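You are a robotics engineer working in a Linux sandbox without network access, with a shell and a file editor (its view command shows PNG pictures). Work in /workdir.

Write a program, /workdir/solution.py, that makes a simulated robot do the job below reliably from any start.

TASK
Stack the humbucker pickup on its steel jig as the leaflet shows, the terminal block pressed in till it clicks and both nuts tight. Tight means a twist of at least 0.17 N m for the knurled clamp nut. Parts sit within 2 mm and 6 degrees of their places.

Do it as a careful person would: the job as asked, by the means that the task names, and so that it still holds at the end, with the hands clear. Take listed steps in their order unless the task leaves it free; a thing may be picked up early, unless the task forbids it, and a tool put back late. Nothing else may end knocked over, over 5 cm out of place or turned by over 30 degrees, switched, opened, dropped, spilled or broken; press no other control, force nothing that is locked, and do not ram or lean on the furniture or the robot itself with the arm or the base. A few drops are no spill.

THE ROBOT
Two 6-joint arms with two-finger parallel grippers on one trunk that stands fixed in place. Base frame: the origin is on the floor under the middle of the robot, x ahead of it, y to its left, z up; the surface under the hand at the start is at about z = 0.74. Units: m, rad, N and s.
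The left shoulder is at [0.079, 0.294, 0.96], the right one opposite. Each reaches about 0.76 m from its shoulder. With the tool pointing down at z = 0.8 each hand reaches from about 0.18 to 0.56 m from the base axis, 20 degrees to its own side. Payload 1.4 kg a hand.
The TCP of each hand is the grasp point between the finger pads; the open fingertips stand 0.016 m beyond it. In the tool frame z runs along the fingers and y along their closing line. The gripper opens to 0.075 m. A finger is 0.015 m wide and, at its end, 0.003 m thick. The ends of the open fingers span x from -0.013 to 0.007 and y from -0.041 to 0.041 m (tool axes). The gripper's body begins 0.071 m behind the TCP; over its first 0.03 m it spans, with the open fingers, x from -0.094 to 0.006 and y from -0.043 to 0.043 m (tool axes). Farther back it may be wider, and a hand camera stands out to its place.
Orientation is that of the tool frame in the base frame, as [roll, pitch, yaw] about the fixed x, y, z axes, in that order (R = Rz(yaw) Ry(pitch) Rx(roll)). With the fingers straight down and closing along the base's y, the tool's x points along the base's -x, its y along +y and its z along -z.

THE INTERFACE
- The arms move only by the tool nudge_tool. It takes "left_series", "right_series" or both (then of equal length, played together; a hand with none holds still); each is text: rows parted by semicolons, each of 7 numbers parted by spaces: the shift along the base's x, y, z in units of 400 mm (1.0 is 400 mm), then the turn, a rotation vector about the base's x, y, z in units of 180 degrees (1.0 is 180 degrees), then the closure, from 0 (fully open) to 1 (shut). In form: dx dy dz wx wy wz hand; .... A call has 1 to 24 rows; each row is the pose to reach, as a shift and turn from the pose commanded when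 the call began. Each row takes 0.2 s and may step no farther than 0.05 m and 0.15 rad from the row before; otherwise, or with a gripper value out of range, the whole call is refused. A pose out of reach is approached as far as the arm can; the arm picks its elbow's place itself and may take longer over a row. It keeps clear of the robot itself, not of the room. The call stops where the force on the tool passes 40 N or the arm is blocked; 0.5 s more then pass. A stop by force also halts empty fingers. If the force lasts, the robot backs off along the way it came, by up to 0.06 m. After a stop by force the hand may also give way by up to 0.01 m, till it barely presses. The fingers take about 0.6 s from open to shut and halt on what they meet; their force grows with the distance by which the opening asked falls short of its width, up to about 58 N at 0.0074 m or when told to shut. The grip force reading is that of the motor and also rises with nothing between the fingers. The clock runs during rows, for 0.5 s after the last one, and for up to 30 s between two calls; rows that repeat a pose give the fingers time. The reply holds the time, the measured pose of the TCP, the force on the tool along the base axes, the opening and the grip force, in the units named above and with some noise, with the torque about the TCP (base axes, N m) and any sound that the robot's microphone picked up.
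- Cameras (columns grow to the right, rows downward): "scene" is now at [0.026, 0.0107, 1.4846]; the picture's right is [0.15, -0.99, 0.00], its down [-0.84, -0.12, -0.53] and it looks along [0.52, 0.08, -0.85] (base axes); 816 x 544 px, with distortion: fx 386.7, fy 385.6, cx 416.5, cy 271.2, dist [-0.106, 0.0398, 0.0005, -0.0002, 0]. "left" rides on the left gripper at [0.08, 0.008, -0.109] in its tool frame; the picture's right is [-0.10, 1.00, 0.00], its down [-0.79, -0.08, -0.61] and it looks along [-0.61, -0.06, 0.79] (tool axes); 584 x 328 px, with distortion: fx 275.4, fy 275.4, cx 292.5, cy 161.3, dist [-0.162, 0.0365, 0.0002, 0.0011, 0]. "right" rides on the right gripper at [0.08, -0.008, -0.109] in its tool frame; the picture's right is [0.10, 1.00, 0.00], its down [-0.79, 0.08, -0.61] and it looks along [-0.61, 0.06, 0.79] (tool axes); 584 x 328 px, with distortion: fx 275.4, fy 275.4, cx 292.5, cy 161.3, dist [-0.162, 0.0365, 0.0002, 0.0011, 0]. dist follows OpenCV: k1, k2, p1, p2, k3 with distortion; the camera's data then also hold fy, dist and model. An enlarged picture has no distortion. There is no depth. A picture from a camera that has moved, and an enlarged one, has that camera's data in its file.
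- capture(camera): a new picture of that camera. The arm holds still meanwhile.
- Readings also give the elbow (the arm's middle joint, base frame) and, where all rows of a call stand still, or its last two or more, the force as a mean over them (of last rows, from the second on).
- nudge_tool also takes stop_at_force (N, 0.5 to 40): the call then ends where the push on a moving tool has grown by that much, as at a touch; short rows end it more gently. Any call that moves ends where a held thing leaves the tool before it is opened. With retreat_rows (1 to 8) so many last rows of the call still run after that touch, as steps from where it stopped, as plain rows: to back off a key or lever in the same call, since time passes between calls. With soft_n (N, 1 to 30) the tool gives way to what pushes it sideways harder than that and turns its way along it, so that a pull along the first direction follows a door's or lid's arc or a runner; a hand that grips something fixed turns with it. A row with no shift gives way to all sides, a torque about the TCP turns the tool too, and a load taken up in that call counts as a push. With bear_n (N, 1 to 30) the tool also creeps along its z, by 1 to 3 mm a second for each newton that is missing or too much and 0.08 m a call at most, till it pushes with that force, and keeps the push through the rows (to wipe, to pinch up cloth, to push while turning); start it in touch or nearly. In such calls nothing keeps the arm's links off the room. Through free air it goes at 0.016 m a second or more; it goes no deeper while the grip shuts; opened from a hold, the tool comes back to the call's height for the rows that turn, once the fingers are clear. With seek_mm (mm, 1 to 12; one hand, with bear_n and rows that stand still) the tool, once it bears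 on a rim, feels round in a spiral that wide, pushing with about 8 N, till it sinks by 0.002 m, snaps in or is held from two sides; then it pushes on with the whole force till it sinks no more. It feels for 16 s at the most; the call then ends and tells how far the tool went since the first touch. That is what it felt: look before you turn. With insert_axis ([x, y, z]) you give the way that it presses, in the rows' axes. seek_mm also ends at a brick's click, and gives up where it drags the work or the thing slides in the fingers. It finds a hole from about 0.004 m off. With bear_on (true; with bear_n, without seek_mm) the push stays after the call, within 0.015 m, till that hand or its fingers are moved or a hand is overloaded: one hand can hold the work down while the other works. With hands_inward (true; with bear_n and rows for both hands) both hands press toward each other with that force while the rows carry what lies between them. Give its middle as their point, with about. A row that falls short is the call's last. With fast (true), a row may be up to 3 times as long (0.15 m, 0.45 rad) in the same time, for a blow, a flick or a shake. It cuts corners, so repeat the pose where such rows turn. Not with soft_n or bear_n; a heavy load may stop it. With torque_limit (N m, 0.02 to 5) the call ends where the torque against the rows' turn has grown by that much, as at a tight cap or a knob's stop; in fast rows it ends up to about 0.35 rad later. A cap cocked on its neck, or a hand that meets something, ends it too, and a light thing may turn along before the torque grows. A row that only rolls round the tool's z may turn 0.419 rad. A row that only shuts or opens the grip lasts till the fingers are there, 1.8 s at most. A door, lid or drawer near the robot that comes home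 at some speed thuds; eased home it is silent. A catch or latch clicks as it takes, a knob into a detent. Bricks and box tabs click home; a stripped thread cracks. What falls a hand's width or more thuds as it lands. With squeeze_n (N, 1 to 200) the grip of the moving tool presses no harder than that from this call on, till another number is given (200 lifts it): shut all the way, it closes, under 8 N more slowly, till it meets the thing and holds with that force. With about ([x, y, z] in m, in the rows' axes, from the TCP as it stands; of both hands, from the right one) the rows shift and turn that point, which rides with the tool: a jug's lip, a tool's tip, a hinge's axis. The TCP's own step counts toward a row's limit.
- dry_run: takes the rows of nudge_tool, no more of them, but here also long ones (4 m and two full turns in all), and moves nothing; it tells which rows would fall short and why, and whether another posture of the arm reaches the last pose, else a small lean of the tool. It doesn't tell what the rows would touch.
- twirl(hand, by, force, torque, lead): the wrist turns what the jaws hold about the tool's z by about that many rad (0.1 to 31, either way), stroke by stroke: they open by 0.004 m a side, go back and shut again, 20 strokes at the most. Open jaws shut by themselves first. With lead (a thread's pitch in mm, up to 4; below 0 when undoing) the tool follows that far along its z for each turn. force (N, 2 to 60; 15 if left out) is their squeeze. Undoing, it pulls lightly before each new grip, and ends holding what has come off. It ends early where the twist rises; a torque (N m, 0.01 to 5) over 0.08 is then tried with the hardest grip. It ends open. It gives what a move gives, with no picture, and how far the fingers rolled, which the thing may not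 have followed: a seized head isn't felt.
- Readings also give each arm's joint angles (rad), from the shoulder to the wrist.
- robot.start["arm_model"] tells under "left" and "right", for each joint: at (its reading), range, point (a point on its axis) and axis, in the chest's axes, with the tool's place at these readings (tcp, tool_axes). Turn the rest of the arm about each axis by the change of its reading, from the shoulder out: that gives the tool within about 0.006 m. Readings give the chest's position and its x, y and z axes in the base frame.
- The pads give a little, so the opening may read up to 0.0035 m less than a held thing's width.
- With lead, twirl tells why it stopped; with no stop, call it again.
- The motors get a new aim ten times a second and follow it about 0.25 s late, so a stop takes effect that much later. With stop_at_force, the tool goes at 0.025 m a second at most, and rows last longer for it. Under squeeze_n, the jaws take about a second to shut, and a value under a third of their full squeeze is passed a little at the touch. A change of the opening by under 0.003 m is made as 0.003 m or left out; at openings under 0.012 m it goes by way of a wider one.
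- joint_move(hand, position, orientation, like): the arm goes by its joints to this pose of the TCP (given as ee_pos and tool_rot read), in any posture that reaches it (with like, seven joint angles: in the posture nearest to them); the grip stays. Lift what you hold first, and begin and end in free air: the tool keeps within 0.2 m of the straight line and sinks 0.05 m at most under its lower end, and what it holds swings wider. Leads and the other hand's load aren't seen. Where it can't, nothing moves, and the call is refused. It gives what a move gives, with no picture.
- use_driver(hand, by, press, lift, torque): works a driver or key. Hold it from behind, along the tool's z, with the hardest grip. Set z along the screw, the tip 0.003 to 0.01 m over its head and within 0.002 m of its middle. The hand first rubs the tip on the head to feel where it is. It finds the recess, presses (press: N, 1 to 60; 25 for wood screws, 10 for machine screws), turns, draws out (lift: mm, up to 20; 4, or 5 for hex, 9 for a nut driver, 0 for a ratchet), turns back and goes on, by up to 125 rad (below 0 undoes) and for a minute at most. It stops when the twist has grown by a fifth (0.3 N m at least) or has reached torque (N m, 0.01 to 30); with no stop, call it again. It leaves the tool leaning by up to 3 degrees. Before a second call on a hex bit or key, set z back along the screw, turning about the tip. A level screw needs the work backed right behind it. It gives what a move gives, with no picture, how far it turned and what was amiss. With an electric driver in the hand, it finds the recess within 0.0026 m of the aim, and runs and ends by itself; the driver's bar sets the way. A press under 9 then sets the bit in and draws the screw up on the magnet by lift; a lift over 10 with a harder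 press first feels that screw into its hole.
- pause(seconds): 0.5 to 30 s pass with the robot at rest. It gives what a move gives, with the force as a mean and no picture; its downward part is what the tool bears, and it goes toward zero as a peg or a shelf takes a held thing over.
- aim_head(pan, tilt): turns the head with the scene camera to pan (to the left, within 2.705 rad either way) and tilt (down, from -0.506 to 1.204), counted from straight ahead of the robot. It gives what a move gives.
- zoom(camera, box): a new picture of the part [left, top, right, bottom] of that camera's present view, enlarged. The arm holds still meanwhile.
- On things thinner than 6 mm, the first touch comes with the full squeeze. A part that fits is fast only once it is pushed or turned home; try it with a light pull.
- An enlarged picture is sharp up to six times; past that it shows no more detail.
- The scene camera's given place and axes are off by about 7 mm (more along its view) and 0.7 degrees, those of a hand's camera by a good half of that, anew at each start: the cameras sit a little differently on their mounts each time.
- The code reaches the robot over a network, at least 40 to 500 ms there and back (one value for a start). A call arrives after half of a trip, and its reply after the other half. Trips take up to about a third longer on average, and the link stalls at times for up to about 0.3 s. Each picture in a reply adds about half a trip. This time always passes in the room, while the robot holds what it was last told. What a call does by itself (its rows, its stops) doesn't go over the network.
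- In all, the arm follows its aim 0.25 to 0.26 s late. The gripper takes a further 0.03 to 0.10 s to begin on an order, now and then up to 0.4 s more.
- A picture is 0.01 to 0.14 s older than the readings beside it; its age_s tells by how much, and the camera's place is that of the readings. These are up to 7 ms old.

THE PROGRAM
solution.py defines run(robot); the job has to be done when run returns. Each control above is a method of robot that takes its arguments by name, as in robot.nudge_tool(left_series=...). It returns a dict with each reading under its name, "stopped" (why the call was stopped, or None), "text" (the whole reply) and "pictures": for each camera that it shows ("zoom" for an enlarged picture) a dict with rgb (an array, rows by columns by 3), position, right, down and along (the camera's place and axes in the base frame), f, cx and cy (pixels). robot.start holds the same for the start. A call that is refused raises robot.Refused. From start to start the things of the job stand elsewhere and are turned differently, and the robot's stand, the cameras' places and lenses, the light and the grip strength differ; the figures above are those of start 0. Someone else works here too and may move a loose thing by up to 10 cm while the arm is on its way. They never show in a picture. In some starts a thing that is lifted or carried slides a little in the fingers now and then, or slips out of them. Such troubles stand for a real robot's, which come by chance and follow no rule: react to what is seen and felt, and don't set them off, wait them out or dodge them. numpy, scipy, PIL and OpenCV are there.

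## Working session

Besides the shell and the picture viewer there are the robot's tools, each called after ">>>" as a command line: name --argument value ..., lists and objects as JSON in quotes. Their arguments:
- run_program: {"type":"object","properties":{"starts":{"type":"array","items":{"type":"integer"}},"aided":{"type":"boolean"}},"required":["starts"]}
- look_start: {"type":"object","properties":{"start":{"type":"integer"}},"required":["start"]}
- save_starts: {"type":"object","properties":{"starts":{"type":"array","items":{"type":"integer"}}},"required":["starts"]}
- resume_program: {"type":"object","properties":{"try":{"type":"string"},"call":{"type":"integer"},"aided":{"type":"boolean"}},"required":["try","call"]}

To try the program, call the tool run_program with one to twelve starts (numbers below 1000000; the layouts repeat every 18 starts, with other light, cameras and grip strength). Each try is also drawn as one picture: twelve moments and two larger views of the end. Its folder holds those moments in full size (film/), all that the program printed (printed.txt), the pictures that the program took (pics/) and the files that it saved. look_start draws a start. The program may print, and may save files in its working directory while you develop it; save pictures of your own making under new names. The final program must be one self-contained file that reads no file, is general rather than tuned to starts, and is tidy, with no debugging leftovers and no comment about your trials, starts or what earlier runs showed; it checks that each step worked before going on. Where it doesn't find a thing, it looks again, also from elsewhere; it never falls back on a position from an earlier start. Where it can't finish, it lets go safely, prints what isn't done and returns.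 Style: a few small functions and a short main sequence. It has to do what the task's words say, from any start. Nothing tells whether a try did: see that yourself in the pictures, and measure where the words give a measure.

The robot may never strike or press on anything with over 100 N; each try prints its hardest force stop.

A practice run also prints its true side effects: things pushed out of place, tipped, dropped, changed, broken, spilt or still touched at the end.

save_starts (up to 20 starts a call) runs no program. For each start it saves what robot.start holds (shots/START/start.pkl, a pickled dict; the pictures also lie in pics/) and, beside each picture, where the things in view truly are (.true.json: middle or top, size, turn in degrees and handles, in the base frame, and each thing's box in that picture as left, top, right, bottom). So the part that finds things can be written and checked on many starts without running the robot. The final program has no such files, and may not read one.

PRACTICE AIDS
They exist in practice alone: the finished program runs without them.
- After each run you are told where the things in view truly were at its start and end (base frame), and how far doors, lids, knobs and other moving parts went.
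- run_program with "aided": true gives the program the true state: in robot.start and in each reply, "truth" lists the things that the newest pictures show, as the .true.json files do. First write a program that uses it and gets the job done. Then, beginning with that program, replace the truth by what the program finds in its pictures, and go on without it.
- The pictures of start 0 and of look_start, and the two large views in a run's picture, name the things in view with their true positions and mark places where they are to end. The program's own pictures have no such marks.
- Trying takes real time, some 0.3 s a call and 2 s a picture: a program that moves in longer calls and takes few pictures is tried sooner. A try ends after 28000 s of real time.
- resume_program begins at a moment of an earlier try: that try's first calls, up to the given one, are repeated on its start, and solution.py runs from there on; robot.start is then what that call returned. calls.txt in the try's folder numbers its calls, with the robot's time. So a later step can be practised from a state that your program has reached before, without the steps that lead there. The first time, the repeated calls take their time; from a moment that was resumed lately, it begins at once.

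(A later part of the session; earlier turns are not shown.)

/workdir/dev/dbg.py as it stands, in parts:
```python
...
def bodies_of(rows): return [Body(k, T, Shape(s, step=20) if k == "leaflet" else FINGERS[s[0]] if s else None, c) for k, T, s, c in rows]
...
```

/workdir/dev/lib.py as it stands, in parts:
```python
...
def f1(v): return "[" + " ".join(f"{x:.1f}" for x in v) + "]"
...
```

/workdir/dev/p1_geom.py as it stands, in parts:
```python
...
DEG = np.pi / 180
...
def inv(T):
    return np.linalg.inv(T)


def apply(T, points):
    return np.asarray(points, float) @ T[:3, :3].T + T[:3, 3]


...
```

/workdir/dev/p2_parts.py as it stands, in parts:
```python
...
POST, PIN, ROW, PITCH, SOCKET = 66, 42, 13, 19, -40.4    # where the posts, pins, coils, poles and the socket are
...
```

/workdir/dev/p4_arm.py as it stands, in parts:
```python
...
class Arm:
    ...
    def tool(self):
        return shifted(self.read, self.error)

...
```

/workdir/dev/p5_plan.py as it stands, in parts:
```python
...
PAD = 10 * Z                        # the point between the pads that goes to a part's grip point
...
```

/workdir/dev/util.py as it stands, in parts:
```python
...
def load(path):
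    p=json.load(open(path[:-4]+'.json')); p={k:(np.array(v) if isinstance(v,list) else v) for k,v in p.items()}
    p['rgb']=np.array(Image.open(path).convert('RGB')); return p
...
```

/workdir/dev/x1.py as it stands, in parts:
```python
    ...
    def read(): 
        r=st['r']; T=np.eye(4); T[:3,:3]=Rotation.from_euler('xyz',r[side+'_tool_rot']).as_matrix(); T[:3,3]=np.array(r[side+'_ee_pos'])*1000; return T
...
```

```bash
cd /workdir/runs; awk '$1>=72 && $1<=154' 025_start26/said.txt | cut -c1-150 | grep -v "  close" | head -60; echo; awk '$1>=79 && $1<=164' 025_start28/said.txt | cut -c1-150 | grep -v "  close" | head -50
```

```text
72 2 block  at [287.0 219.8 745.0] left cost 21 tilt -35 skew 0 rest False
76  pick 0.81 0.94 tint 0.88  part [-0.0 -0.0 -0.0][-0.0 0.0 -0.0] err [-10.2 6.1 7.2][-3.0 2.9 1.6] miss [5.0 5.4 19.2][-1.6 -0.1 1.7]
78  touched -1.2
80  pick 0.00 0.84 tint 0.88  part [-0.0 -0.0 0.0][-0.0 -0.0 1.2] err [-10.9 5.1 6.2][-3.0 2.9 1.6] miss [1.8 -1.3 0.6][-0.6 0.2 -0.9]
86  wide 0.74 0.79 stack [0.1 -0.1 0.0][-0.0 0.2 -0.5] err [-11.4 14.5 -3.7][-0.3 4.2 1.2] miss [1.9 2.8 18.1][-0.1 0.3 -0.0]
86   hold 0.94 [-0.0 -0.2 -0.3][1.7 -0.3 0.1] tries (0.0, 0, 1)
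88  hover miss [-1.4 1.1 2.4][0.6 0.6 -0.1]
90  hover miss [-0.6 -0.1 4.3][0.0 -0.3 -0.1]
93  stir 3 miss [-1.0 1.0 -0.5][0.7 0.7 -0.3]
95  stir 4 miss [1.4 -0.3 -0.3][-0.0 0.1 -0.2]
97  stir 5.5 miss [-1.1 0.2 -0.7][0.6 0.9 -0.3]
99  hover miss [-2.0 0.5 3.4][0.0 -0.2 -0.2]
101  hover miss [1.6 -0.8 5.5][-0.1 -0.5 -0.3]
104  stir 3 miss [-0.8 1.7 -0.5][0.6 0.7 -0.1]
106  stir 4 miss [0.7 -0.9 -0.5][0.3 0.9 -0.3]
108  stir 5.5 miss [-0.5 0.4 -0.6][0.2 0.8 -0.4]
110  hover miss [-2.5 0.3 2.8][-0.0 0.0 -0.3]
112  hover miss [-0.6 1.1 6.2][-0.1 -0.6 -0.1]
115  stir 3 miss [-2.0 1.6 -0.4][0.8 1.4 -0.1]
117  stir 4 miss [2.6 -2.4 -0.4][-0.5 0.2 -0.2]
119  stir 5.5 miss [-1.1 2.3 -0.5][0.2 0.6 0.1]
121  hover miss [-2.0 0.8 4.4][-0.1 -0.6 -0.1]
124  stir 3 miss [-1.8 1.4 -0.5][0.5 1.3 -0.1]
126  stir 4 miss [3.1 -2.4 -0.4][-0.3 0.1 -0.1]
128  stir 5.5 miss [-9.6 7.1 -5.9][1.5 2.2 0.1]
130  hover miss [-0.9 -0.8 4.4][-0.1 -0.8 -0.4]
133  stir 3 miss [-3.3 2.2 -0.3][0.5 1.5 0.1]
135  stir 4 miss [2.9 -1.0 -0.4][0.2 0.7 0.1]
137  stir 5.5 miss [-0.7 1.4 -3.6][0.6 0.9 0.2]
138  press 7 miss [-1.5 -0.7 -0.7][0.9 1.1 0.3] F [0.2, -0.4, 6.2]
139  press 11 miss [-2.3 0.3 -2.1][1.0 1.4 0.4] F [1.0, -1.1, 10.3]
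140  press 15 miss [-4.0 1.1 -3.7][1.2 1.9 0.3] F [-1.0, -1.6, 12.5]
141  press 19 miss [-5.3 0.7 -4.8][1.3 1.9 0.1] F [1.7, -1.0, 17.6]
142  press 23 miss [-7.6 1.8 -6.9][1.3 2.5 -0.1] F [0.7, -0.8, 22.0]
143  press 27 miss [-8.4 2.6 -9.1][1.6 2.6 -0.3] F [1.1, -0.9, 24.6]
144  press 31 miss [-10.8 3.1 -13.0][1.8 3.0 -0.5] F [-0.4, -0.9, 27.3]
147  hover miss [0.9 -0.8 3.7][0.1 -0.0 -0.2]
150  stir 3 miss [-3.0 2.8 -0.4][0.6 0.9 0.3]
152  stir 4 miss [2.4 -2.9 -0.5][-0.4 0.2 -0.4]
154  stir 5.5 miss [-2.5 6.7 -6.0][1.3 0.7 0.7]
154 TROUBLE 2: it doesn't go in

79 2 block  at [297.5 106.7 745.0] left cost 22 tilt -35 skew 0 rest False
85  pick 0.77 0.72 tint 0.87  part [0.1 0.3 0.0][-0.0 -0.0 1.4] err [-10.1 -1.2 0.9][1.4 -3.9 -0.8] miss [-11.3 -4.3 17.9][1.1 -2.7 -0.9]
87  touched -0.0
89  pick 0.00 0.99 tint 0.89  part [-0.0 -0.0 0.0][-0.0 -0.0 0.5] err [-9.6 -1.3 0.9][1.4 -3.9 -0.8] miss [0.9 0.5 0.3][0.2 -0.0 -0.5]
94  wide 0.72 0.76 stack [0.5 0.3 0.5][0.0 0.4 0.1] err [-12.0 -8.7 5.3][-0.6 -3.3 -0.4] miss [-3.3 -3.2 22.5][0.1 -1.4 0.4]
94   hold 0.66 [0.1 -0.1 -0.2][-0.3 0.6 -0.0] tries (0.0, 0, 1)
96  hover miss [-0.4 0.0 2.7][0.3 0.4 -0.3]
99  stir 3 miss [-1.4 -0.5 -3.7][-0.6 0.5 -0.0]
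100  press 7 miss [-3.8 0.8 -2.5][-0.6 1.3 -0.0] F [0.0, 0.6, 5.0]
101  press 11 miss [-4.6 1.5 -4.8][-0.6 1.8 0.1] F [-0.9, 0.3, 9.6]
102  press 15 miss [-4.6 2.1 -5.6][-0.6 1.7 0.1] F [-1.7, -0.2, 15.5]
103  press 19 miss [-5.4 2.2 -6.1][-0.7 1.6 0.1] F [-1.3, 0.1, 19.3]
104  press 23 miss [-6.6 2.7 -6.8][-0.7 1.5 0.1] F [-2.1, 1.4, 22.0]
105  press 27 miss [-7.8 5.2 -8.6][-0.5 1.9 0.3] F [-0.9, 0.5, 27.4]
106  press 31 miss [-9.8 7.6 -12.7][0.1 2.2 0.4] F [-0.5, 1.6, 28.3]
109  hover miss [-0.6 0.8 4.4][-0.0 0.2 -0.4]
112  stir 3 miss [-1.2 -0.8 -3.7][-0.3 0.7 -0.1]
113  press 7 miss [-3.7 -0.0 -2.7][-0.5 1.6 -0.1] F [-0.9, 0.2, 5.2]
114  press 11 miss [-4.7 0.8 -5.3][-0.5 1.9 0.0] F [-1.1, 0.5, 9.0]
115  press 15 miss [-5.5 1.1 -6.0][-0.4 1.9 0.1] F [-0.6, 0.7, 14.5]
116  press 19 miss [-5.2 2.1 -6.3][-0.3 1.7 0.3] F [-1.9, 0.7, 17.6]
117  press 23 miss [-6.7 2.4 -7.2][-0.3 1.8 0.2] F [-1.5, 0.7, 21.5]
118  press 27 miss [-8.2 4.8 -8.6][0.1 2.0 0.4] F [-2.5, 1.4, 25.6]
119  press 31 miss [-10.2 6.8 -13.1][0.6 2.4 0.4] F [-0.9, 0.5, 29.3]
122  hover miss [-0.5 0.0 5.0][-0.3 0.0 -0.1]
125  stir 3 miss [-0.9 -0.7 -0.1][-0.0 0.2 -0.4]
127  stir 4 miss [1.6 -1.7 -0.2][-0.5 0.0 -0.6]
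129  stir 5.5 miss [-1.0 3.2 -0.1][-0.1 -0.2 -0.1]
131  hover miss [0.5 0.1 4.5][-0.4 -0.1 -0.0]
134  stir 3 miss [-1.2 -0.4 -3.7][0.1 0.7 -0.1]
135  press 7 miss [-4.8 0.0 -4.0][0.2 1.6 -0.1] F [-1.9, 1.7, 6.6]
136  press 11 miss [-5.2 1.1 -5.4][0.2 1.8 0.1] F [-0.5, -0.1, 9.4]
137  press 15 miss [-6.0 1.1 -6.0][0.1 1.8 0.2] F [-2.0, 0.1, 14.4]
138  press 19 miss [-6.5 1.6 -6.6][0.0 1.7 0.4] F [-1.1, 0.8, 17.8]
139  press 23 miss [-6.8 2.0 -7.1][-0.1 1.6 0.5] F [-1.0, 0.6, 21.9]
140  press 27 miss [-8.1 4.7 -8.9][0.0 1.9 0.9] F [-1.3, -0.3, 24.7]
141  press 31 miss [-10.2 6.4 -13.2][0.4 2.0 0.9] F [-1.9, 2.0, 28.1]
144  hover miss [0.2 0.3 4.4][-0.1 0.0 -0.0]
147  stir 3 miss [-1.1 -0.1 -0.2][-0.1 0.3 -0.3]
149  stir 4 miss [-0.0 -2.6 -0.2][-0.8 0.3 -0.3]
151  stir 5.5 miss [-1.8 7.6 -4.9][0.6 1.0 0.2]
153  hover miss [0.9 -0.9 4.0][-0.4 -0.2 -0.2]
156  stir 3 miss [-1.0 -0.7 -3.8][-0.4 0.7 -0.1]
157  press 7 miss [-5.1 0.0 -3.8][-0.7 1.6 0.0] F [0.0, -0.5, 4.1]
158  press 11 miss [-5.9 0.6 -5.6][-0.8 1.7 0.1] F [0.1, 0.0, 9.2]
159  press 15 miss [-6.4 0.8 -6.1][-0.9 1.5 0.3] F [-1.3, -1.3, 14.7]
160  press 19 miss [-7.1 1.0 -6.9][-1.4 1.3 0.5] F [-0.5, -0.5, 18.3]
161  press 23 miss [-7.9 2.4 -7.8][-1.6 1.2 0.8] F [-1.4, -0.2, 22.1]
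162  press 27 miss [-7.8 3.9 -9.0][-1.5 0.6 1.0] F [-1.0, 2.0, 26.4]
163  press 31 miss [-10.6 7.0 -13.7][-1.1 0.9 1.0] F [-1.0, 1.1, 27.8]
```

```bash
cd /workdir/dev; cat show.py; cat lib.py | head -60; cat t_m.py | head -30; cat ../runs/025_start26/printed.txt | tail -5 | cut -c1-200
```

```text
# show.py [x1.4] [raw] RUN sel sel.. RUN sel.. : overlays of the recorded looks
from lib import *
import sys,os; os.system("rm -f /tmp/a.png")
args=sys.argv[1:]; raw='raw' in args; args=[a for a in args if a!='raw']; k=1; groups=[]; ims=[]
for a in args:
    if a[0]=='x': k=float(a[1:])
    elif '_start' in a: groups.append((a,[]))
    else: groups[-1][1].append(a)
def want(n,label,args):
    for a in args:
        if '-' in a and a[0].isdigit():
            lo,hi=map(int,a.split('-'))
            if lo<=n<=hi: return True
        elif a==str(n) or (not a.isdigit() and a in label): return True
    return not args
for r,sel in groups:
    d=rundir(r); LOG,SEEN,STATES,KEPT=pickle.load(open(d+'/log.pkl','rb'))
    for n,label,T,rows in {n:(n,l,T,r) for n,l,T,r in SEEN}.values():
        if not want(n,label,sel): continue
        v=View(picture(d,n,LOG),T); im=draw(v,[] if raw else bodies_of(rows),k=k)
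        if im.shape[1]<600*k: im=np.ascontiguousarray(im[::-1,::-1])
        else: im=cv2.resize(im,None,fx=.715,fy=.715,interpolation=cv2.INTER_AREA)
        cv2.putText(im,f'{r[9:]}: {n} {label}',(4,14),0,.5,(255,255,0),1,cv2.LINE_AA); ims.append(im)
print(len(ims)); sheet(ims[:12],min(len(ims),3 if k==1 else 2 if k<2 else 1),'/tmp/a.png')
import glob as _g
from util import *
for _f in sorted(_g.glob('/workdir/dev/p[0-9]_*.py')): exec(compile(open(_f).read(),_f,'exec'))
np.set_printoptions(suppress=True,precision=1,linewidth=220)
def f1(v): return "[" + " ".join(f"{x:.1f}" for x in v) + "]"
def f6(v): return f1(v[:3]) + f1(np.asarray(v[3:]) / DEG)
def draw(v,bodies,others=(),k=1,im=None):
    im=cv2.resize(v.rgb,None,fx=k,fy=k,interpolation=cv2.INTER_CUBIC) if im is None else im
    if not bodies: return im
    P,uv,n=outline(v,bodies,others,most=2500); s=support(v,uv,n)
    for (u,w),q in zip(uv,s): cv2.circle(im,(int(((u+.5)*k-.5)*16),int(((w+.5)*k-.5)*16)),6,(0,255,0) if q>.3 else (255,0,255),-1,cv2.LINE_AA,4)
    return im
def calib(vs,B):
    S=[b for b in B if b.kind in('jig','plate','cover')]; piv=pose([500,S[0].T[1,3],760])
    for srch,sp in((25,[15,15,5,.01,.01,.01]),(3,[15,15,15,.02,.02,.02]),(0,[15,15,15,.02,.02,.02])):
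        M,sh=fit(vs,S,[],piv,sp,srch)
        for v in vs: v.T=inv(M)@v.T
    return sh
def rundir(r): return sorted(_g.glob(f'/workdir/runs/{r}*'),key=len)[0]
def picture(d,n,LOG):
    files=sorted([f for f in _g.glob(f'{d}/pics/*.png') if not f.split('/')[-1].startswith('000')],key=lambda f:int(f.split('/')[-1].split('_')[0]))
    k=sum(1 for l in LOG[:n] if l[0] in('zoom','capture')); return load(files[k-1])
def bodies_of(rows): return [Body(k, T, Shape(s, step=20) if k == "leaflet" else FINGERS[s[0]] if s else None, c) for k, T, s, c in rows]
def say(*a): print(a[0])
def shot(*a): pass
import os as _o; _o.system('rm -f /tmp/a.png')
from lib import *
def get(r,n):
    d=rundir(r); LOG,SEEN,S,K=pickle.load(open(d+'/log.pkl','rb')); _,l,T,rows=[s for s in SEEN if s[0]==n][-1]
    return View(picture(d,n,LOG),T),bodies_of(rows)
def crop(v,P,bodies,others,half=70,k=4):
    im=draw(v,bodies,others,k=k); u,w=(v.project(P)*k).astype(int); im=np.pad(im,((400,400),(400,400),(0,0)))
    return np.ascontiguousarray(im[w+400-half*3:w+400+half*3,u+400-half*4:u+400+half*4][::-1,::-1])
if __name__=='__main__':
  SH=Shape([slab(18,10,0,14)]+[rod(.6,-5,0,i*5,n=12) for i in (-1,0,1)],[hole(1.8,14,i*5) for i in (-1,0,1)],step=1)
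  ims=[]
  for r,n,sh in (('017_start2',86,[7,-11,0]),('017_start0',77,[0,0,0]),('017_start0',53,[0,0,0]),('017_start2',67,[0,0,0])):
    v,B=get(r,n); b=[b for b in B if b.kind=='block'][0]; b.shape=SH; F=[f for f in B if f.kind=='finger']; b.T=pose(sh)@b.T
    for s in (8,2,0):
        M,share=fit([v],[b],F,pose(b.middle),[3,3,3,.01,.01,.1],s); b.T=M@b.T
    print(n,share,f1(b.middle)); ims.append(crop(v,b.middle,[b],F))
  sheet(ims,2,'/tmp/a.png')
  v,B=get('017_start2',84); bd=B[0]
  for px in [(420,63),(487,60),(487,70),(419,75)]:
    print(f1(apply(inv(bd.T),v.on_level(v.size-1-np.array(px),760))))
13 survey pl0.73 co0.96 coc0.47 cob0.43 bl0.81 nu0.92 nu0.88 sl0.78 sl0.77 pob0.82 pos0.81 pos0.78 pos0.77 pob0.70 pob0.62 pos0.57 pob0.44 t16
154 TROUBLE 2: it doesn't go in t367
```

```bash
cd /workdir/dev; export OMP_NUM_THREADS=1 OPENBLAS_NUM_THREADS=1; cat > t_b2.py <<'E'
from t_m import *
import sys
for r in sorted(_g.glob('/workdir/runs/02[3-5]_start*')):
    LOG,SEEN,S,K=pickle.load(open(r+'/log.pkl','rb')); said=open(r+'/said.txt').read().split('\n')
    last=None
    for n,l,T,rows in SEEN:
        B=bodies_of(rows)
        if l=='wide' and B[-1].kind=='block':
            pl=[b for b in B if b.kind=='plate'][0]; F=[b for b in B if b.kind=='finger']; tool=F[0].T.copy(); tool[:3,3]=(F[0].T[:3,3]+F[1].T[:3,3])/2
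            rel=inv(B[-1].T)@tool; bd=B[0]
            nxt=[s for s in said if s and s.split()[0].isdigit() and int(s.split()[0])>n and ('snap' in s or 'TROUBLE' in s)][0]
            pr=[s.split()[2] for s in said if ' press ' in s and n<int(s.split()[0])<=int(nxt.split()[0])]
            print(r[14:],n,'plate yaw %.0f'%(np.arctan2(pl.T[1,0],pl.T[0,0])/DEG),'up',f1(pl.T[:2,2]/DEG),'toolz in plate',f1((inv(pl.T)@tool)[:3,2]*10),'pad in block',f1(apply(rel,PAD)),'socket in board',f1(apply(inv(bd.T)@pl.T,[0,SOCKET,0])[:2]),nxt[:22],pr[-1:],len(pr))
E
sed -i 's/^from t_m import \*/from t_m import *\nimport glob as _g/' t_b2.py; python t_b2.py
```

```text
023_start0 81 plate yaw -89 up [0.2 0.0] toolz in plate [0.0 9.2 -4.0] pad in block [0.0 -5.3 8.2] socket in board [0.3 -85.8] 127 TROUBLE block: it  [] 0
023_start0 154 plate yaw -89 up [0.2 0.0] toolz in plate [0.1 8.7 -5.0] pad in block [0.0 -6.2 9.5] socket in board [0.5 -85.9] 164   ! ['heard: snap' ['19'] 4
023_start5 100 plate yaw -90 up [0.3 0.0] toolz in plate [0.1 8.6 -5.1] pad in block [0.0 -5.3 8.9] socket in board [1.0 -86.1] 110   ! ['heard: snap' ['19'] 4
023_start7 85 plate yaw -90 up [0.2 0.0] toolz in plate [-0.0 8.1 -5.8] pad in block [0.0 -5.9 8.8] socket in board [-0.3 -85.7] 99   ! ['heard: snap'] ['19'] 4
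023_start9 91 plate yaw -90 up [0.3 0.1] toolz in plate [-0.1 8.1 -5.9] pad in block [0.0 -5.7 10.7] socket in board [-0.8 -84.5] 99   ! ['heard: snap'] ['19'] 4
024_start20 88 plate yaw -0 up [-0.5 0.5] toolz in plate [-0.3 8.1 -5.9] pad in block [0.0 -6.1 7.9] socket in board [69.0 -85.9] 96   ! ['heard: snap'] ['15'] 3
024_start21 105 plate yaw -90 up [0.3 0.0] toolz in plate [0.1 8.2 -5.7] pad in block [0.0 -5.7 9.9] socket in board [-0.6 -86.3] 115   ! ['heard: snap' ['15'] 3
024_start22 84 plate yaw -91 up [0.2 0.0] toolz in plate [0.1 8.3 -5.6] pad in block [-0.0 -5.4 8.7] socket in board [-19.1 -95.4] 92   ! ['heard: snap'] ['15'] 3
024_start30 123 plate yaw -38 up [-0.0 0.0] toolz in plate [0.8 8.1 -5.8] pad in block [0.0 -6.0 8.4] socket in board [51.7 -143.1] 205 TROUBLE block: it  ['31'] 42
024_start30 236 plate yaw -37 up [-0.0 0.0] toolz in plate [0.9 8.0 -5.9] pad in block [-0.0 -6.6 8.1] socket in board [51.8 -144.0] 317 TROUBLE block: it  ['31'] 42
024_start30 364 plate yaw -39 up [-0.0 0.0] toolz in plate [0.7 8.0 -6.0] pad in block [0.0 -6.8 7.3] socket in board [51.0 -149.2] 450 TROUBLE block: it  ['31'] 42
024_start30 537 plate yaw -45 up [-0.0 0.0] toolz in plate [0.1 8.2 -5.7] pad in block [0.0 -6.5 9.4] socket in board [46.3 -151.7] 634 TROUBLE block: it  ['31'] 14
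024_start30 570 plate yaw -38 up [-0.0 0.0] toolz in plate [0.7 7.7 -6.4] pad in block [0.0 -6.4 10.6] socket in board [46.2 -148.4] 634 TROUBLE block: it  ['31'] 14
025_start26 86 plate yaw -12 up [-1.6 0.7] toolz in plate [0.1 -8.1 -5.8] pad in block [-0.0 6.1 7.6] socket in board [17.7 -116.3] 154 TROUBLE 2: it does ['31'] 7
025_start28 94 plate yaw -64 up [0.0 0.1] toolz in plate [0.0 8.4 -5.5] pad in block [-0.0 -5.7 9.5] socket in board [19.3 -139.1] 164 TROUBLE 2: it does ['31'] 28
025_start28 195 plate yaw -67 up [0.6 0.1] toolz in plate [-0.5 8.1 -5.8] pad in block [0.0 -8.1 8.2] socket in board [16.7 -139.8] 273 TROUBLE 2: it does ['31'] 28
025_start28 309 plate yaw -64 up [0.8 0.1] toolz in plate [-0.1 8.2 -5.8] pad in block [0.0 -4.3 9.2] socket in board [19.4 -140.0] 391 TROUBLE 2: it does ['31'] 35
025_start28 427 plate yaw -64 up [0.8 0.1] toolz in plate [-0.0 8.2 -5.8] pad in block [-0.0 -3.8 8.1] socket in board [19.9 -140.5] 493 TROUBLE 2: it does ['31'] 14
025_start28 529 plate yaw -64 up [0.2 0.1] toolz in plate [-0.1 8.1 -5.9] pad in block [0.0 -4.1 8.3] socket in board [19.7 -141.6] 603 TROUBLE 2: it does ['31'] 28
025_start28 658 plate yaw -64 up [0.2 0.1] toolz in plate [-0.1 8.1 -5.9] pad in block [0.0 -5.7 9.1] socket in board [19.7 -142.7] 734 TROUBLE 2: it does ['27'] 29
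025_start28 771 plate yaw -58 up [0.7 0.1] toolz in plate [0.0 8.1 -5.8] pad in block [0.0 -5.5 7.5] socket in board [28.7 -152.7] 781 TROUBLE 2: the arm ['23'] 5
025_start31 96 plate yaw -100 up [0.1 -0.0] toolz in plate [0.1 8.2 -5.8] pad in block [0.0 -7.0 9.2] socket in board [-24.8 -62.0] 106   ! ['heard: snap' ['15'] 3
025_start33 191 plate yaw -90 up [0.2 0.0] toolz in plate [-0.0 8.2 -5.7] pad in block [-0.0 -6.8 8.8] socket in board [0.4 -85.3] 201   ! ['heard: snap' ['15'] 3
025_start35 144 plate yaw -34 up [-0.8 -0.1] toolz in plate [0.1 -8.1 -5.9] pad in block [-0.0 6.1 8.7] socket in board [14.5 -106.0] 220 TROUBLE 2: it does ['31'] 28
025_start35 269 plate yaw -34 up [2.0 -0.1] toolz in plate [0.1 8.0 -5.9] pad in block [0.0 -6.6 9.1] socket in board [15.0 -108.0] 281   ! ['heard: snap' ['15'] 3
025_start48 118 plate yaw -45 up [-4.1 0.0] toolz in plate [-0.1 8.2 -5.7] pad in block [-0.0 -5.7 9.6] socket in board [45.6 -146.1] 130   ! ['heard: snap' ['15'] 3
```

View /workdir/runs/025_start28/film.png

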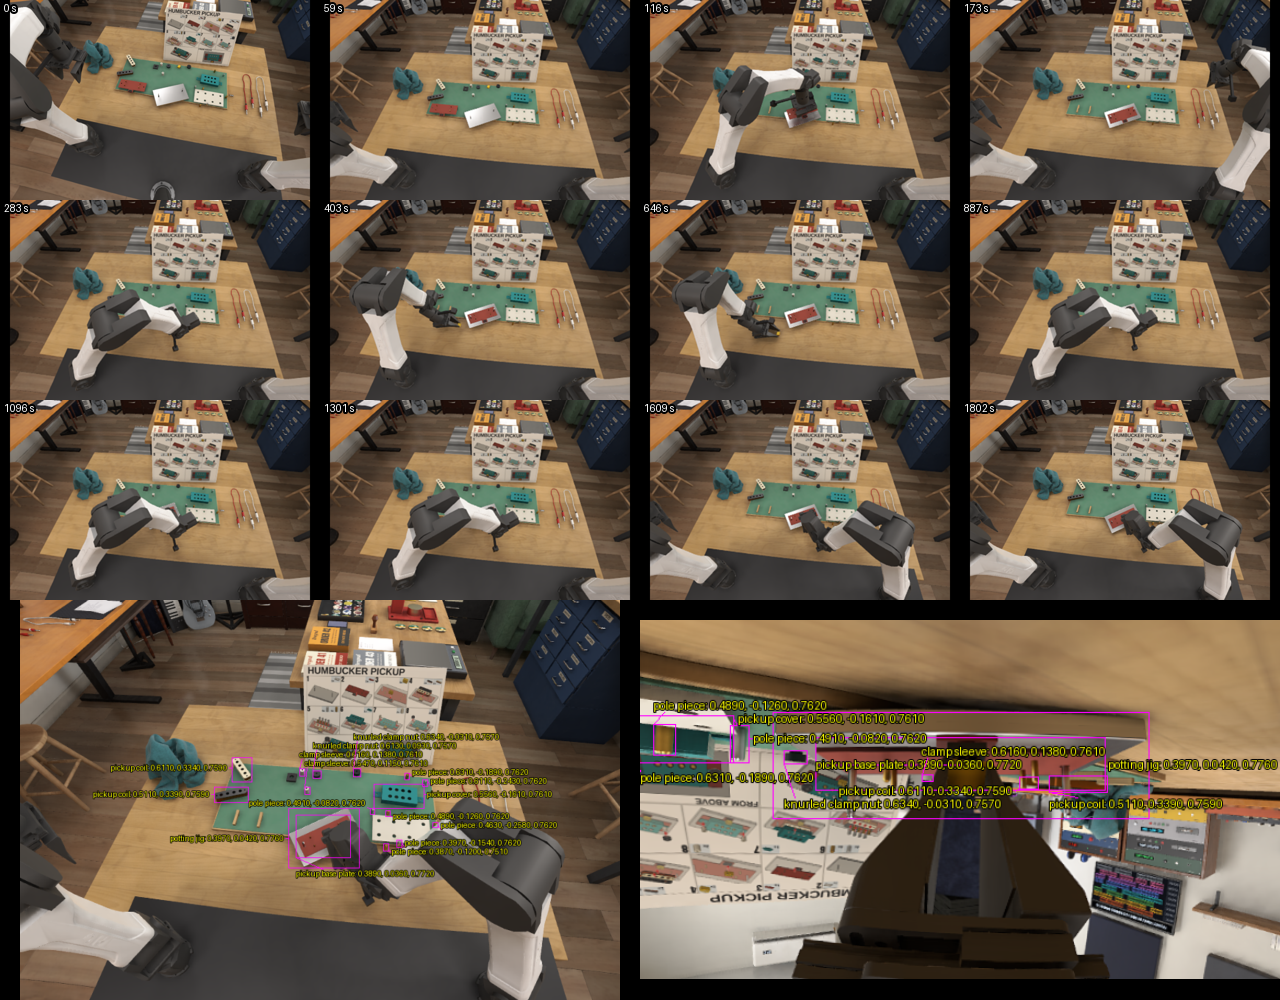

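```bash
cd /workdir/runs; for r in 025_start48 025_start31 024_start20 024_start22; do echo $r; grep -E " press " -B1 $r/said.txt | grep -E "press|stir" | cut -c1-110; done; echo 35; awk '$1>=144 && $1<=281' 025_start35/said.txt | grep -E "press|stir" | cut -c1-100 | sed -n '1,10p;44,70p'; echo 30;  grep -E "press|stir" 024_start30/said.txt | sed -n '8,24p' | cut -c1-100 | grep -E "press|stir 3"
```

```text
025_start48
127  stir 5.5 miss [-0.0 0.1 -2.2][-1.2 -0.1 0.1]
128  press 7 miss [-1.1 0.3 -0.1][-1.7 0.3 0.1] F [1.3, 0.6, 4.8]
129  press 11 miss [-2.3 0.7 -2.0][-2.1 0.6 -0.0] F [0.0, 0.7, 8.2]
130  press 15 miss [-2.6 1.1 -3.4][-2.4 0.8 0.1] F [0.6, -0.1, 12.8]
025_start31
103  stir 4 miss [0.2 0.1 -3.1][0.6 0.4 -0.5]
104  press 7 miss [-0.5 0.6 -0.0][0.7 0.9 -0.6] F [0.6, -0.1, 5.6]
105  press 11 miss [-1.4 1.1 -1.4][0.9 1.2 -0.7] F [0.7, 0.3, 9.4]
106  press 15 miss [-2.7 0.9 -3.8][1.0 1.6 -0.7] F [1.5, 0.3, 12.4]
024_start20
93  stir 3 miss [-0.2 -0.9 -3.2][-0.5 0.3 -0.1]
94  press 7 miss [-0.7 -1.8 -0.3][-0.9 0.4 -0.1] F [-0.6, 0.8, 5.1]
95  press 11 miss [-1.2 -2.1 -2.0][-1.1 0.5 -0.1] F [0.4, 0.6, 10.0]
96  press 15 miss [-2.8 -2.4 -3.7][-1.2 0.7 -0.2] F [0.7, 1.4, 12.2]
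024_start22
89  stir 3 miss [-1.9 0.1 -3.4][-0.2 0.7 -0.5]
90  press 7 miss [-2.8 0.1 0.2][-0.2 0.9 -0.7] F [0.0, 0.2, 6.3]
91  press 11 miss [-3.3 0.6 -0.6][-0.1 1.3 -0.6] F [0.2, 0.1, 10.5]
92  press 15 miss [-4.2 1.9 -2.9][-0.2 1.3 -0.6] F [1.0, -0.5, 11.9]
35
149  stir 3 miss [-0.2 0.0 -0.4][0.2 0.2 -0.1]
151  stir 4 miss [1.2 -0.6 -0.6][-0.2 -0.3 -0.4]
153  stir 5.5 miss [1.0 1.7 -0.6][0.1 -0.6 -0.1]
158  stir 3 miss [-0.6 0.9 -0.4][0.4 0.3 -0.4]
160  stir 4 miss [2.6 -2.0 -0.5][-0.6 -0.6 -0.5]
162  stir 5.5 miss [-0.5 2.0 -0.7][-0.2 -0.6 -0.2]
167  stir 3 miss [0.5 1.5 -0.2][0.3 0.1 -0.3]
169  stir 4 miss [-0.4 -1.9 -4.1][-0.0 0.2 -0.5]
170  press 7 miss [-0.2 -1.6 -1.3][0.3 0.2 -0.7] F [0.4, 0.0, 6.8]
171  press 11 miss [-0.1 -1.0 -2.9][0.4 0.2 -0.9] F [-0.6, -0.8, 11.6]
279  press 7 miss [-0.8 -0.8 -0.2][-0.5 1.3 -0.1] F [-0.1, 0.3, 7.4]
280  press 11 miss [-1.7 -2.7 -2.7][-0.9 1.6 -0.2] F [0.3, 0.1, 9.2]
281  press 15 miss [-2.6 -3.3 -4.6][-1.3 1.7 -0.1] F [1.2, 0.6, 11.9]
30
132  stir 3 miss [-2.8 -0.7 -4.9][-0.4 1.1 -0.2]
133  press 7 miss [-3.8 -0.8 -1.5][-0.6 1.5 -0.1] F [-0.2, -0.9, 5.0]
134  press 11 miss [-5.5 -1.5 -2.9][-0.7 1.9 -0.2] F [-1.1, 0.1, 10.0]
135  press 15 miss [-6.1 -2.3 -3.2][-0.9 1.9 -0.3] F [0.1, 0.7, 13.9]
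136  press 19 miss [-6.6 -2.0 -3.7][-1.0 1.9 -0.4] F [0.5, 0.6, 17.8]
137  press 23 miss [-7.1 -2.6 -4.2][-1.2 1.8 -0.2] F [-0.3, 0.0, 22.5]
138  press 27 miss [-8.2 -2.2 -4.9][-1.2 1.9 -0.1] F [-1.6, 0.5, 26.3]
139  press 31 miss [-10.9 0.1 -7.6][-0.9 2.5 -0.0] F [-1.5, -0.7, 28.3]
145  stir 3 miss [-5.1 -1.3 -5.8][0.8 2.7 -0.2]
146  press 7 miss [-5.4 -0.5 -2.2][0.6 2.9 -0.1] F [0.1, 1.2, 5.8]
147  press 11 miss [-6.7 -0.3 -3.5][0.4 3.3 0.0] F [-0.4, 0.2, 9.1]
148  press 15 miss [-6.9 -0.0 -4.0][0.3 3.3 -0.0] F [-0.5, 0.7, 14.6]
149  press 19 miss [-7.2 -0.0 -4.6][0.2 3.4 0.0] F [0.3, -0.7, 17.6]
150  press 23 miss [-8.0 0.5 -5.2][0.1 3.5 0.2] F [-1.2, -0.2, 21.9]
151  press 27 miss [-10.0 1.0 -6.2][0.1 3.6 0.2] F [-0.4, -0.7, 25.9]
```

```bash
cd /workdir/dev; export OMP_NUM_THREADS=1 OPENBLAS_NUM_THREADS=1; grep -E "  close" ../runs/025_start35/said.txt | awk '$1>144 && $1<281 {printf "%s ", $1}'; python show.py raw 025_start28 96 99 025_start35 149 274 025_start48 123 125 025_start26 90 137
```

```text
146 149 151 153 155 158 160 162 164 167 169 179 182 184 194 197 207 210 212 245 265 271 273 276 278 7
```

View /tmp/a.png

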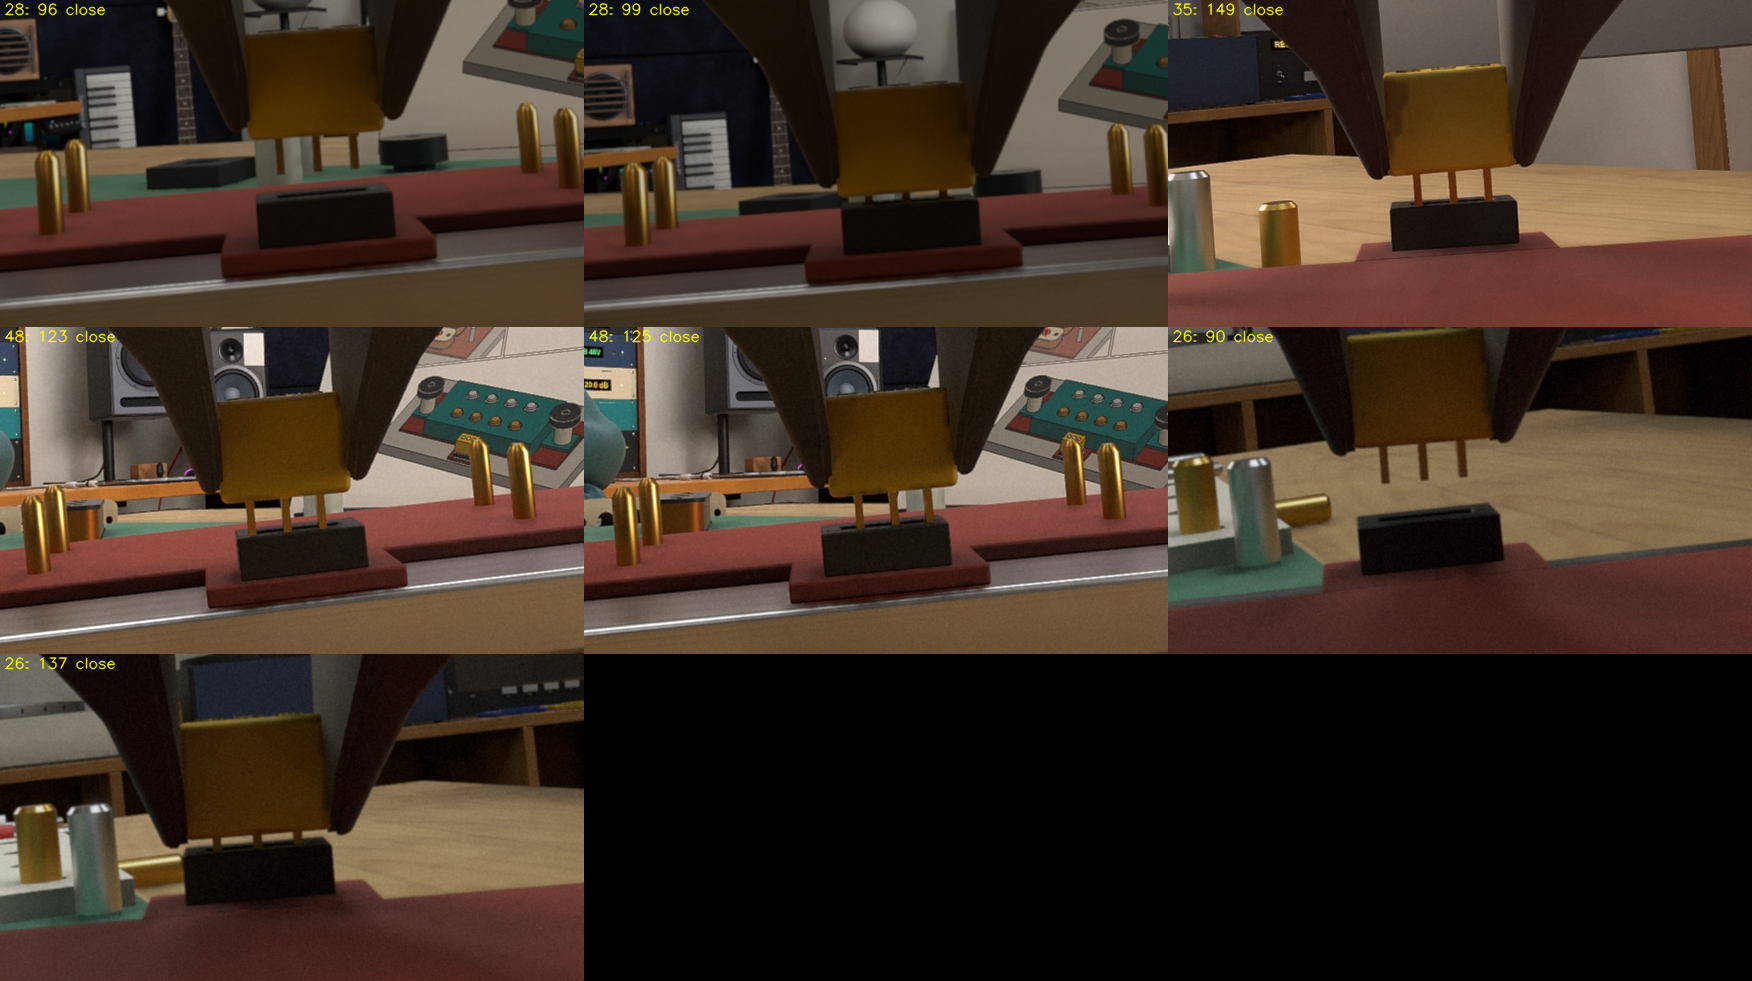

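```bash
cd /workdir; ls shots | tr '\n' ' '; ls shots/8 shots/8/pics; python - <<'E'
import json,glob
for s in (0,2,8,10,12,13,17):
    j=json.load(open(glob.glob(f'/workdir/shots/{s}/pics/*scene*.true.json')[0]))
    L=j if isinstance(j,list) else j.get('things',j)
    for t in L:
        if 'jig' in str(t): print(s,str(t)[:330])
E
cat runs/025_start28/printed.txt | tail -4 | cut -c1-250
```

```text
0 1 10 11 12 13 14 15 16 17 2 3 4 5 6 7 8 9 shots/8:
pics
start.pkl

shots/8/pics:
000_left.json
000_left.png
000_left.true.json
000_right.json
000_right.png
000_right.true.json
000_scene.json
000_scene.png
000_scene.true.json
0 {'name': 'potting jig', 'centre': [0.475, 0.05, 0.776], 'size': [0.18, 0.1, 0.05], 'yaw': -90.0, 'tilt': 0, 'foot_top_z': [0.751, 0.801], 'box': [382, 246, 469, 297]}
2 {'name': 'potting jig', 'centre': [0.435, 0.023, 0.775], 'size': [0.18, 0.1, 0.05], 'yaw': 179.0, 'tilt': 1, 'foot_top_z': [0.748, 0.801], 'box': [363, 256, 420, 344]}
8 {'name': 'potting jig', 'centre': [0.412, 0.072, 0.774], 'size': [0.18, 0.1, 0.05], 'yaw': 167.0, 'tilt': 2, 'foot_top_z': [0.747, 0.802], 'box': [317, 306, 378, 389]}
10 {'name': 'potting jig', 'centre': [0.417, 0.048, 0.776], 'size': [0.18, 0.1, 0.05], 'yaw': 116.0, 'tilt': 0, 'foot_top_z': [0.751, 0.801], 'box': [372, 260, 482, 333]}
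12 {'name': 'potting jig', 'centre': [0.402, 0.234, 0.774], 'size': [0.18, 0.1, 0.05], 'yaw': -45.0, 'tilt': 4, 'foot_top_z': [0.743, 0.806], 'box': [310, 255, 401, 331]}
13 {'name': 'potting jig', 'centre': [0.498, 0.168, 0.776], 'size': [0.18, 0.1, 0.05], 'yaw': 80.0, 'tilt': 0, 'foot_top_z': [0.751, 0.801], 'box': [352, 232, 446, 293]}
17 {'name': 'potting jig', 'centre': [0.436, 0.063, 0.776], 'size': [0.18, 0.1, 0.05], 'yaw': -34.0, 'tilt': 0, 'foot_top_z': [0.751, 0.801], 'box': [419, 246, 524, 333]}
785 TROUBLE 2: the arm doesn't reach there t1801
786   ! ["right hand out of reach, approached as far as the arm can: row 1 (row 1: the arm would meet the robot's body; short by 0.005 m and 0.0 rad)"] 
786 TROUBLE 2: the arm doesn't reach there t1802
The hands are not clear, as the arm doesn't reach there.
```

>>> look_start --start 8

```text
t: 0.0
left_ee_pos: [0.2662, 0.4533, 1.0198]
left_tool_rot: [3.135, 0.007, -3.142]
left_contact_force: [0.0, 1.4, -0.3]
left_moment: [0.0, 0.0, 0.01]
left_gripper_width: 0.075
left_grasp_force: 0.2
left_joint angles: [-0.548, 0.082, 0.0, 1.581, 1.47, 1.574, -0.548]
left_elbow: [0.0959, 0.3219, 1.2231]
right_ee_pos: [0.2552, -0.4673, 0.9937]
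right_tool_rot: [-3.126, 0.002, 3.138]
right_contact_force: [-0.8, -0.2, 0.1]
right_moment: [-0.01, 0.05, -0.03]
right_gripper_width: 0.075
right_grasp_force: 0.0
right_joint angles: [-0.604, 0.066, 0.0, 1.702, 1.363, 1.583, -0.599]
right_elbow: [0.0912, -0.3212, 1.223]
chest position: [-0.0001, -0.0001, 0.9599]
chest axes: [[1.0, -0.0002, 0.0], [0.0002, 1.0, 0.0], [0.0, 0.0, 1.0]]
head pan, tilt: [-0.166, 0.927]
pictures: runs/026_start8/pics/000_scene.png, runs/026_start8/pics/000_right.png, runs/026_start8/pics/000_left.png
```

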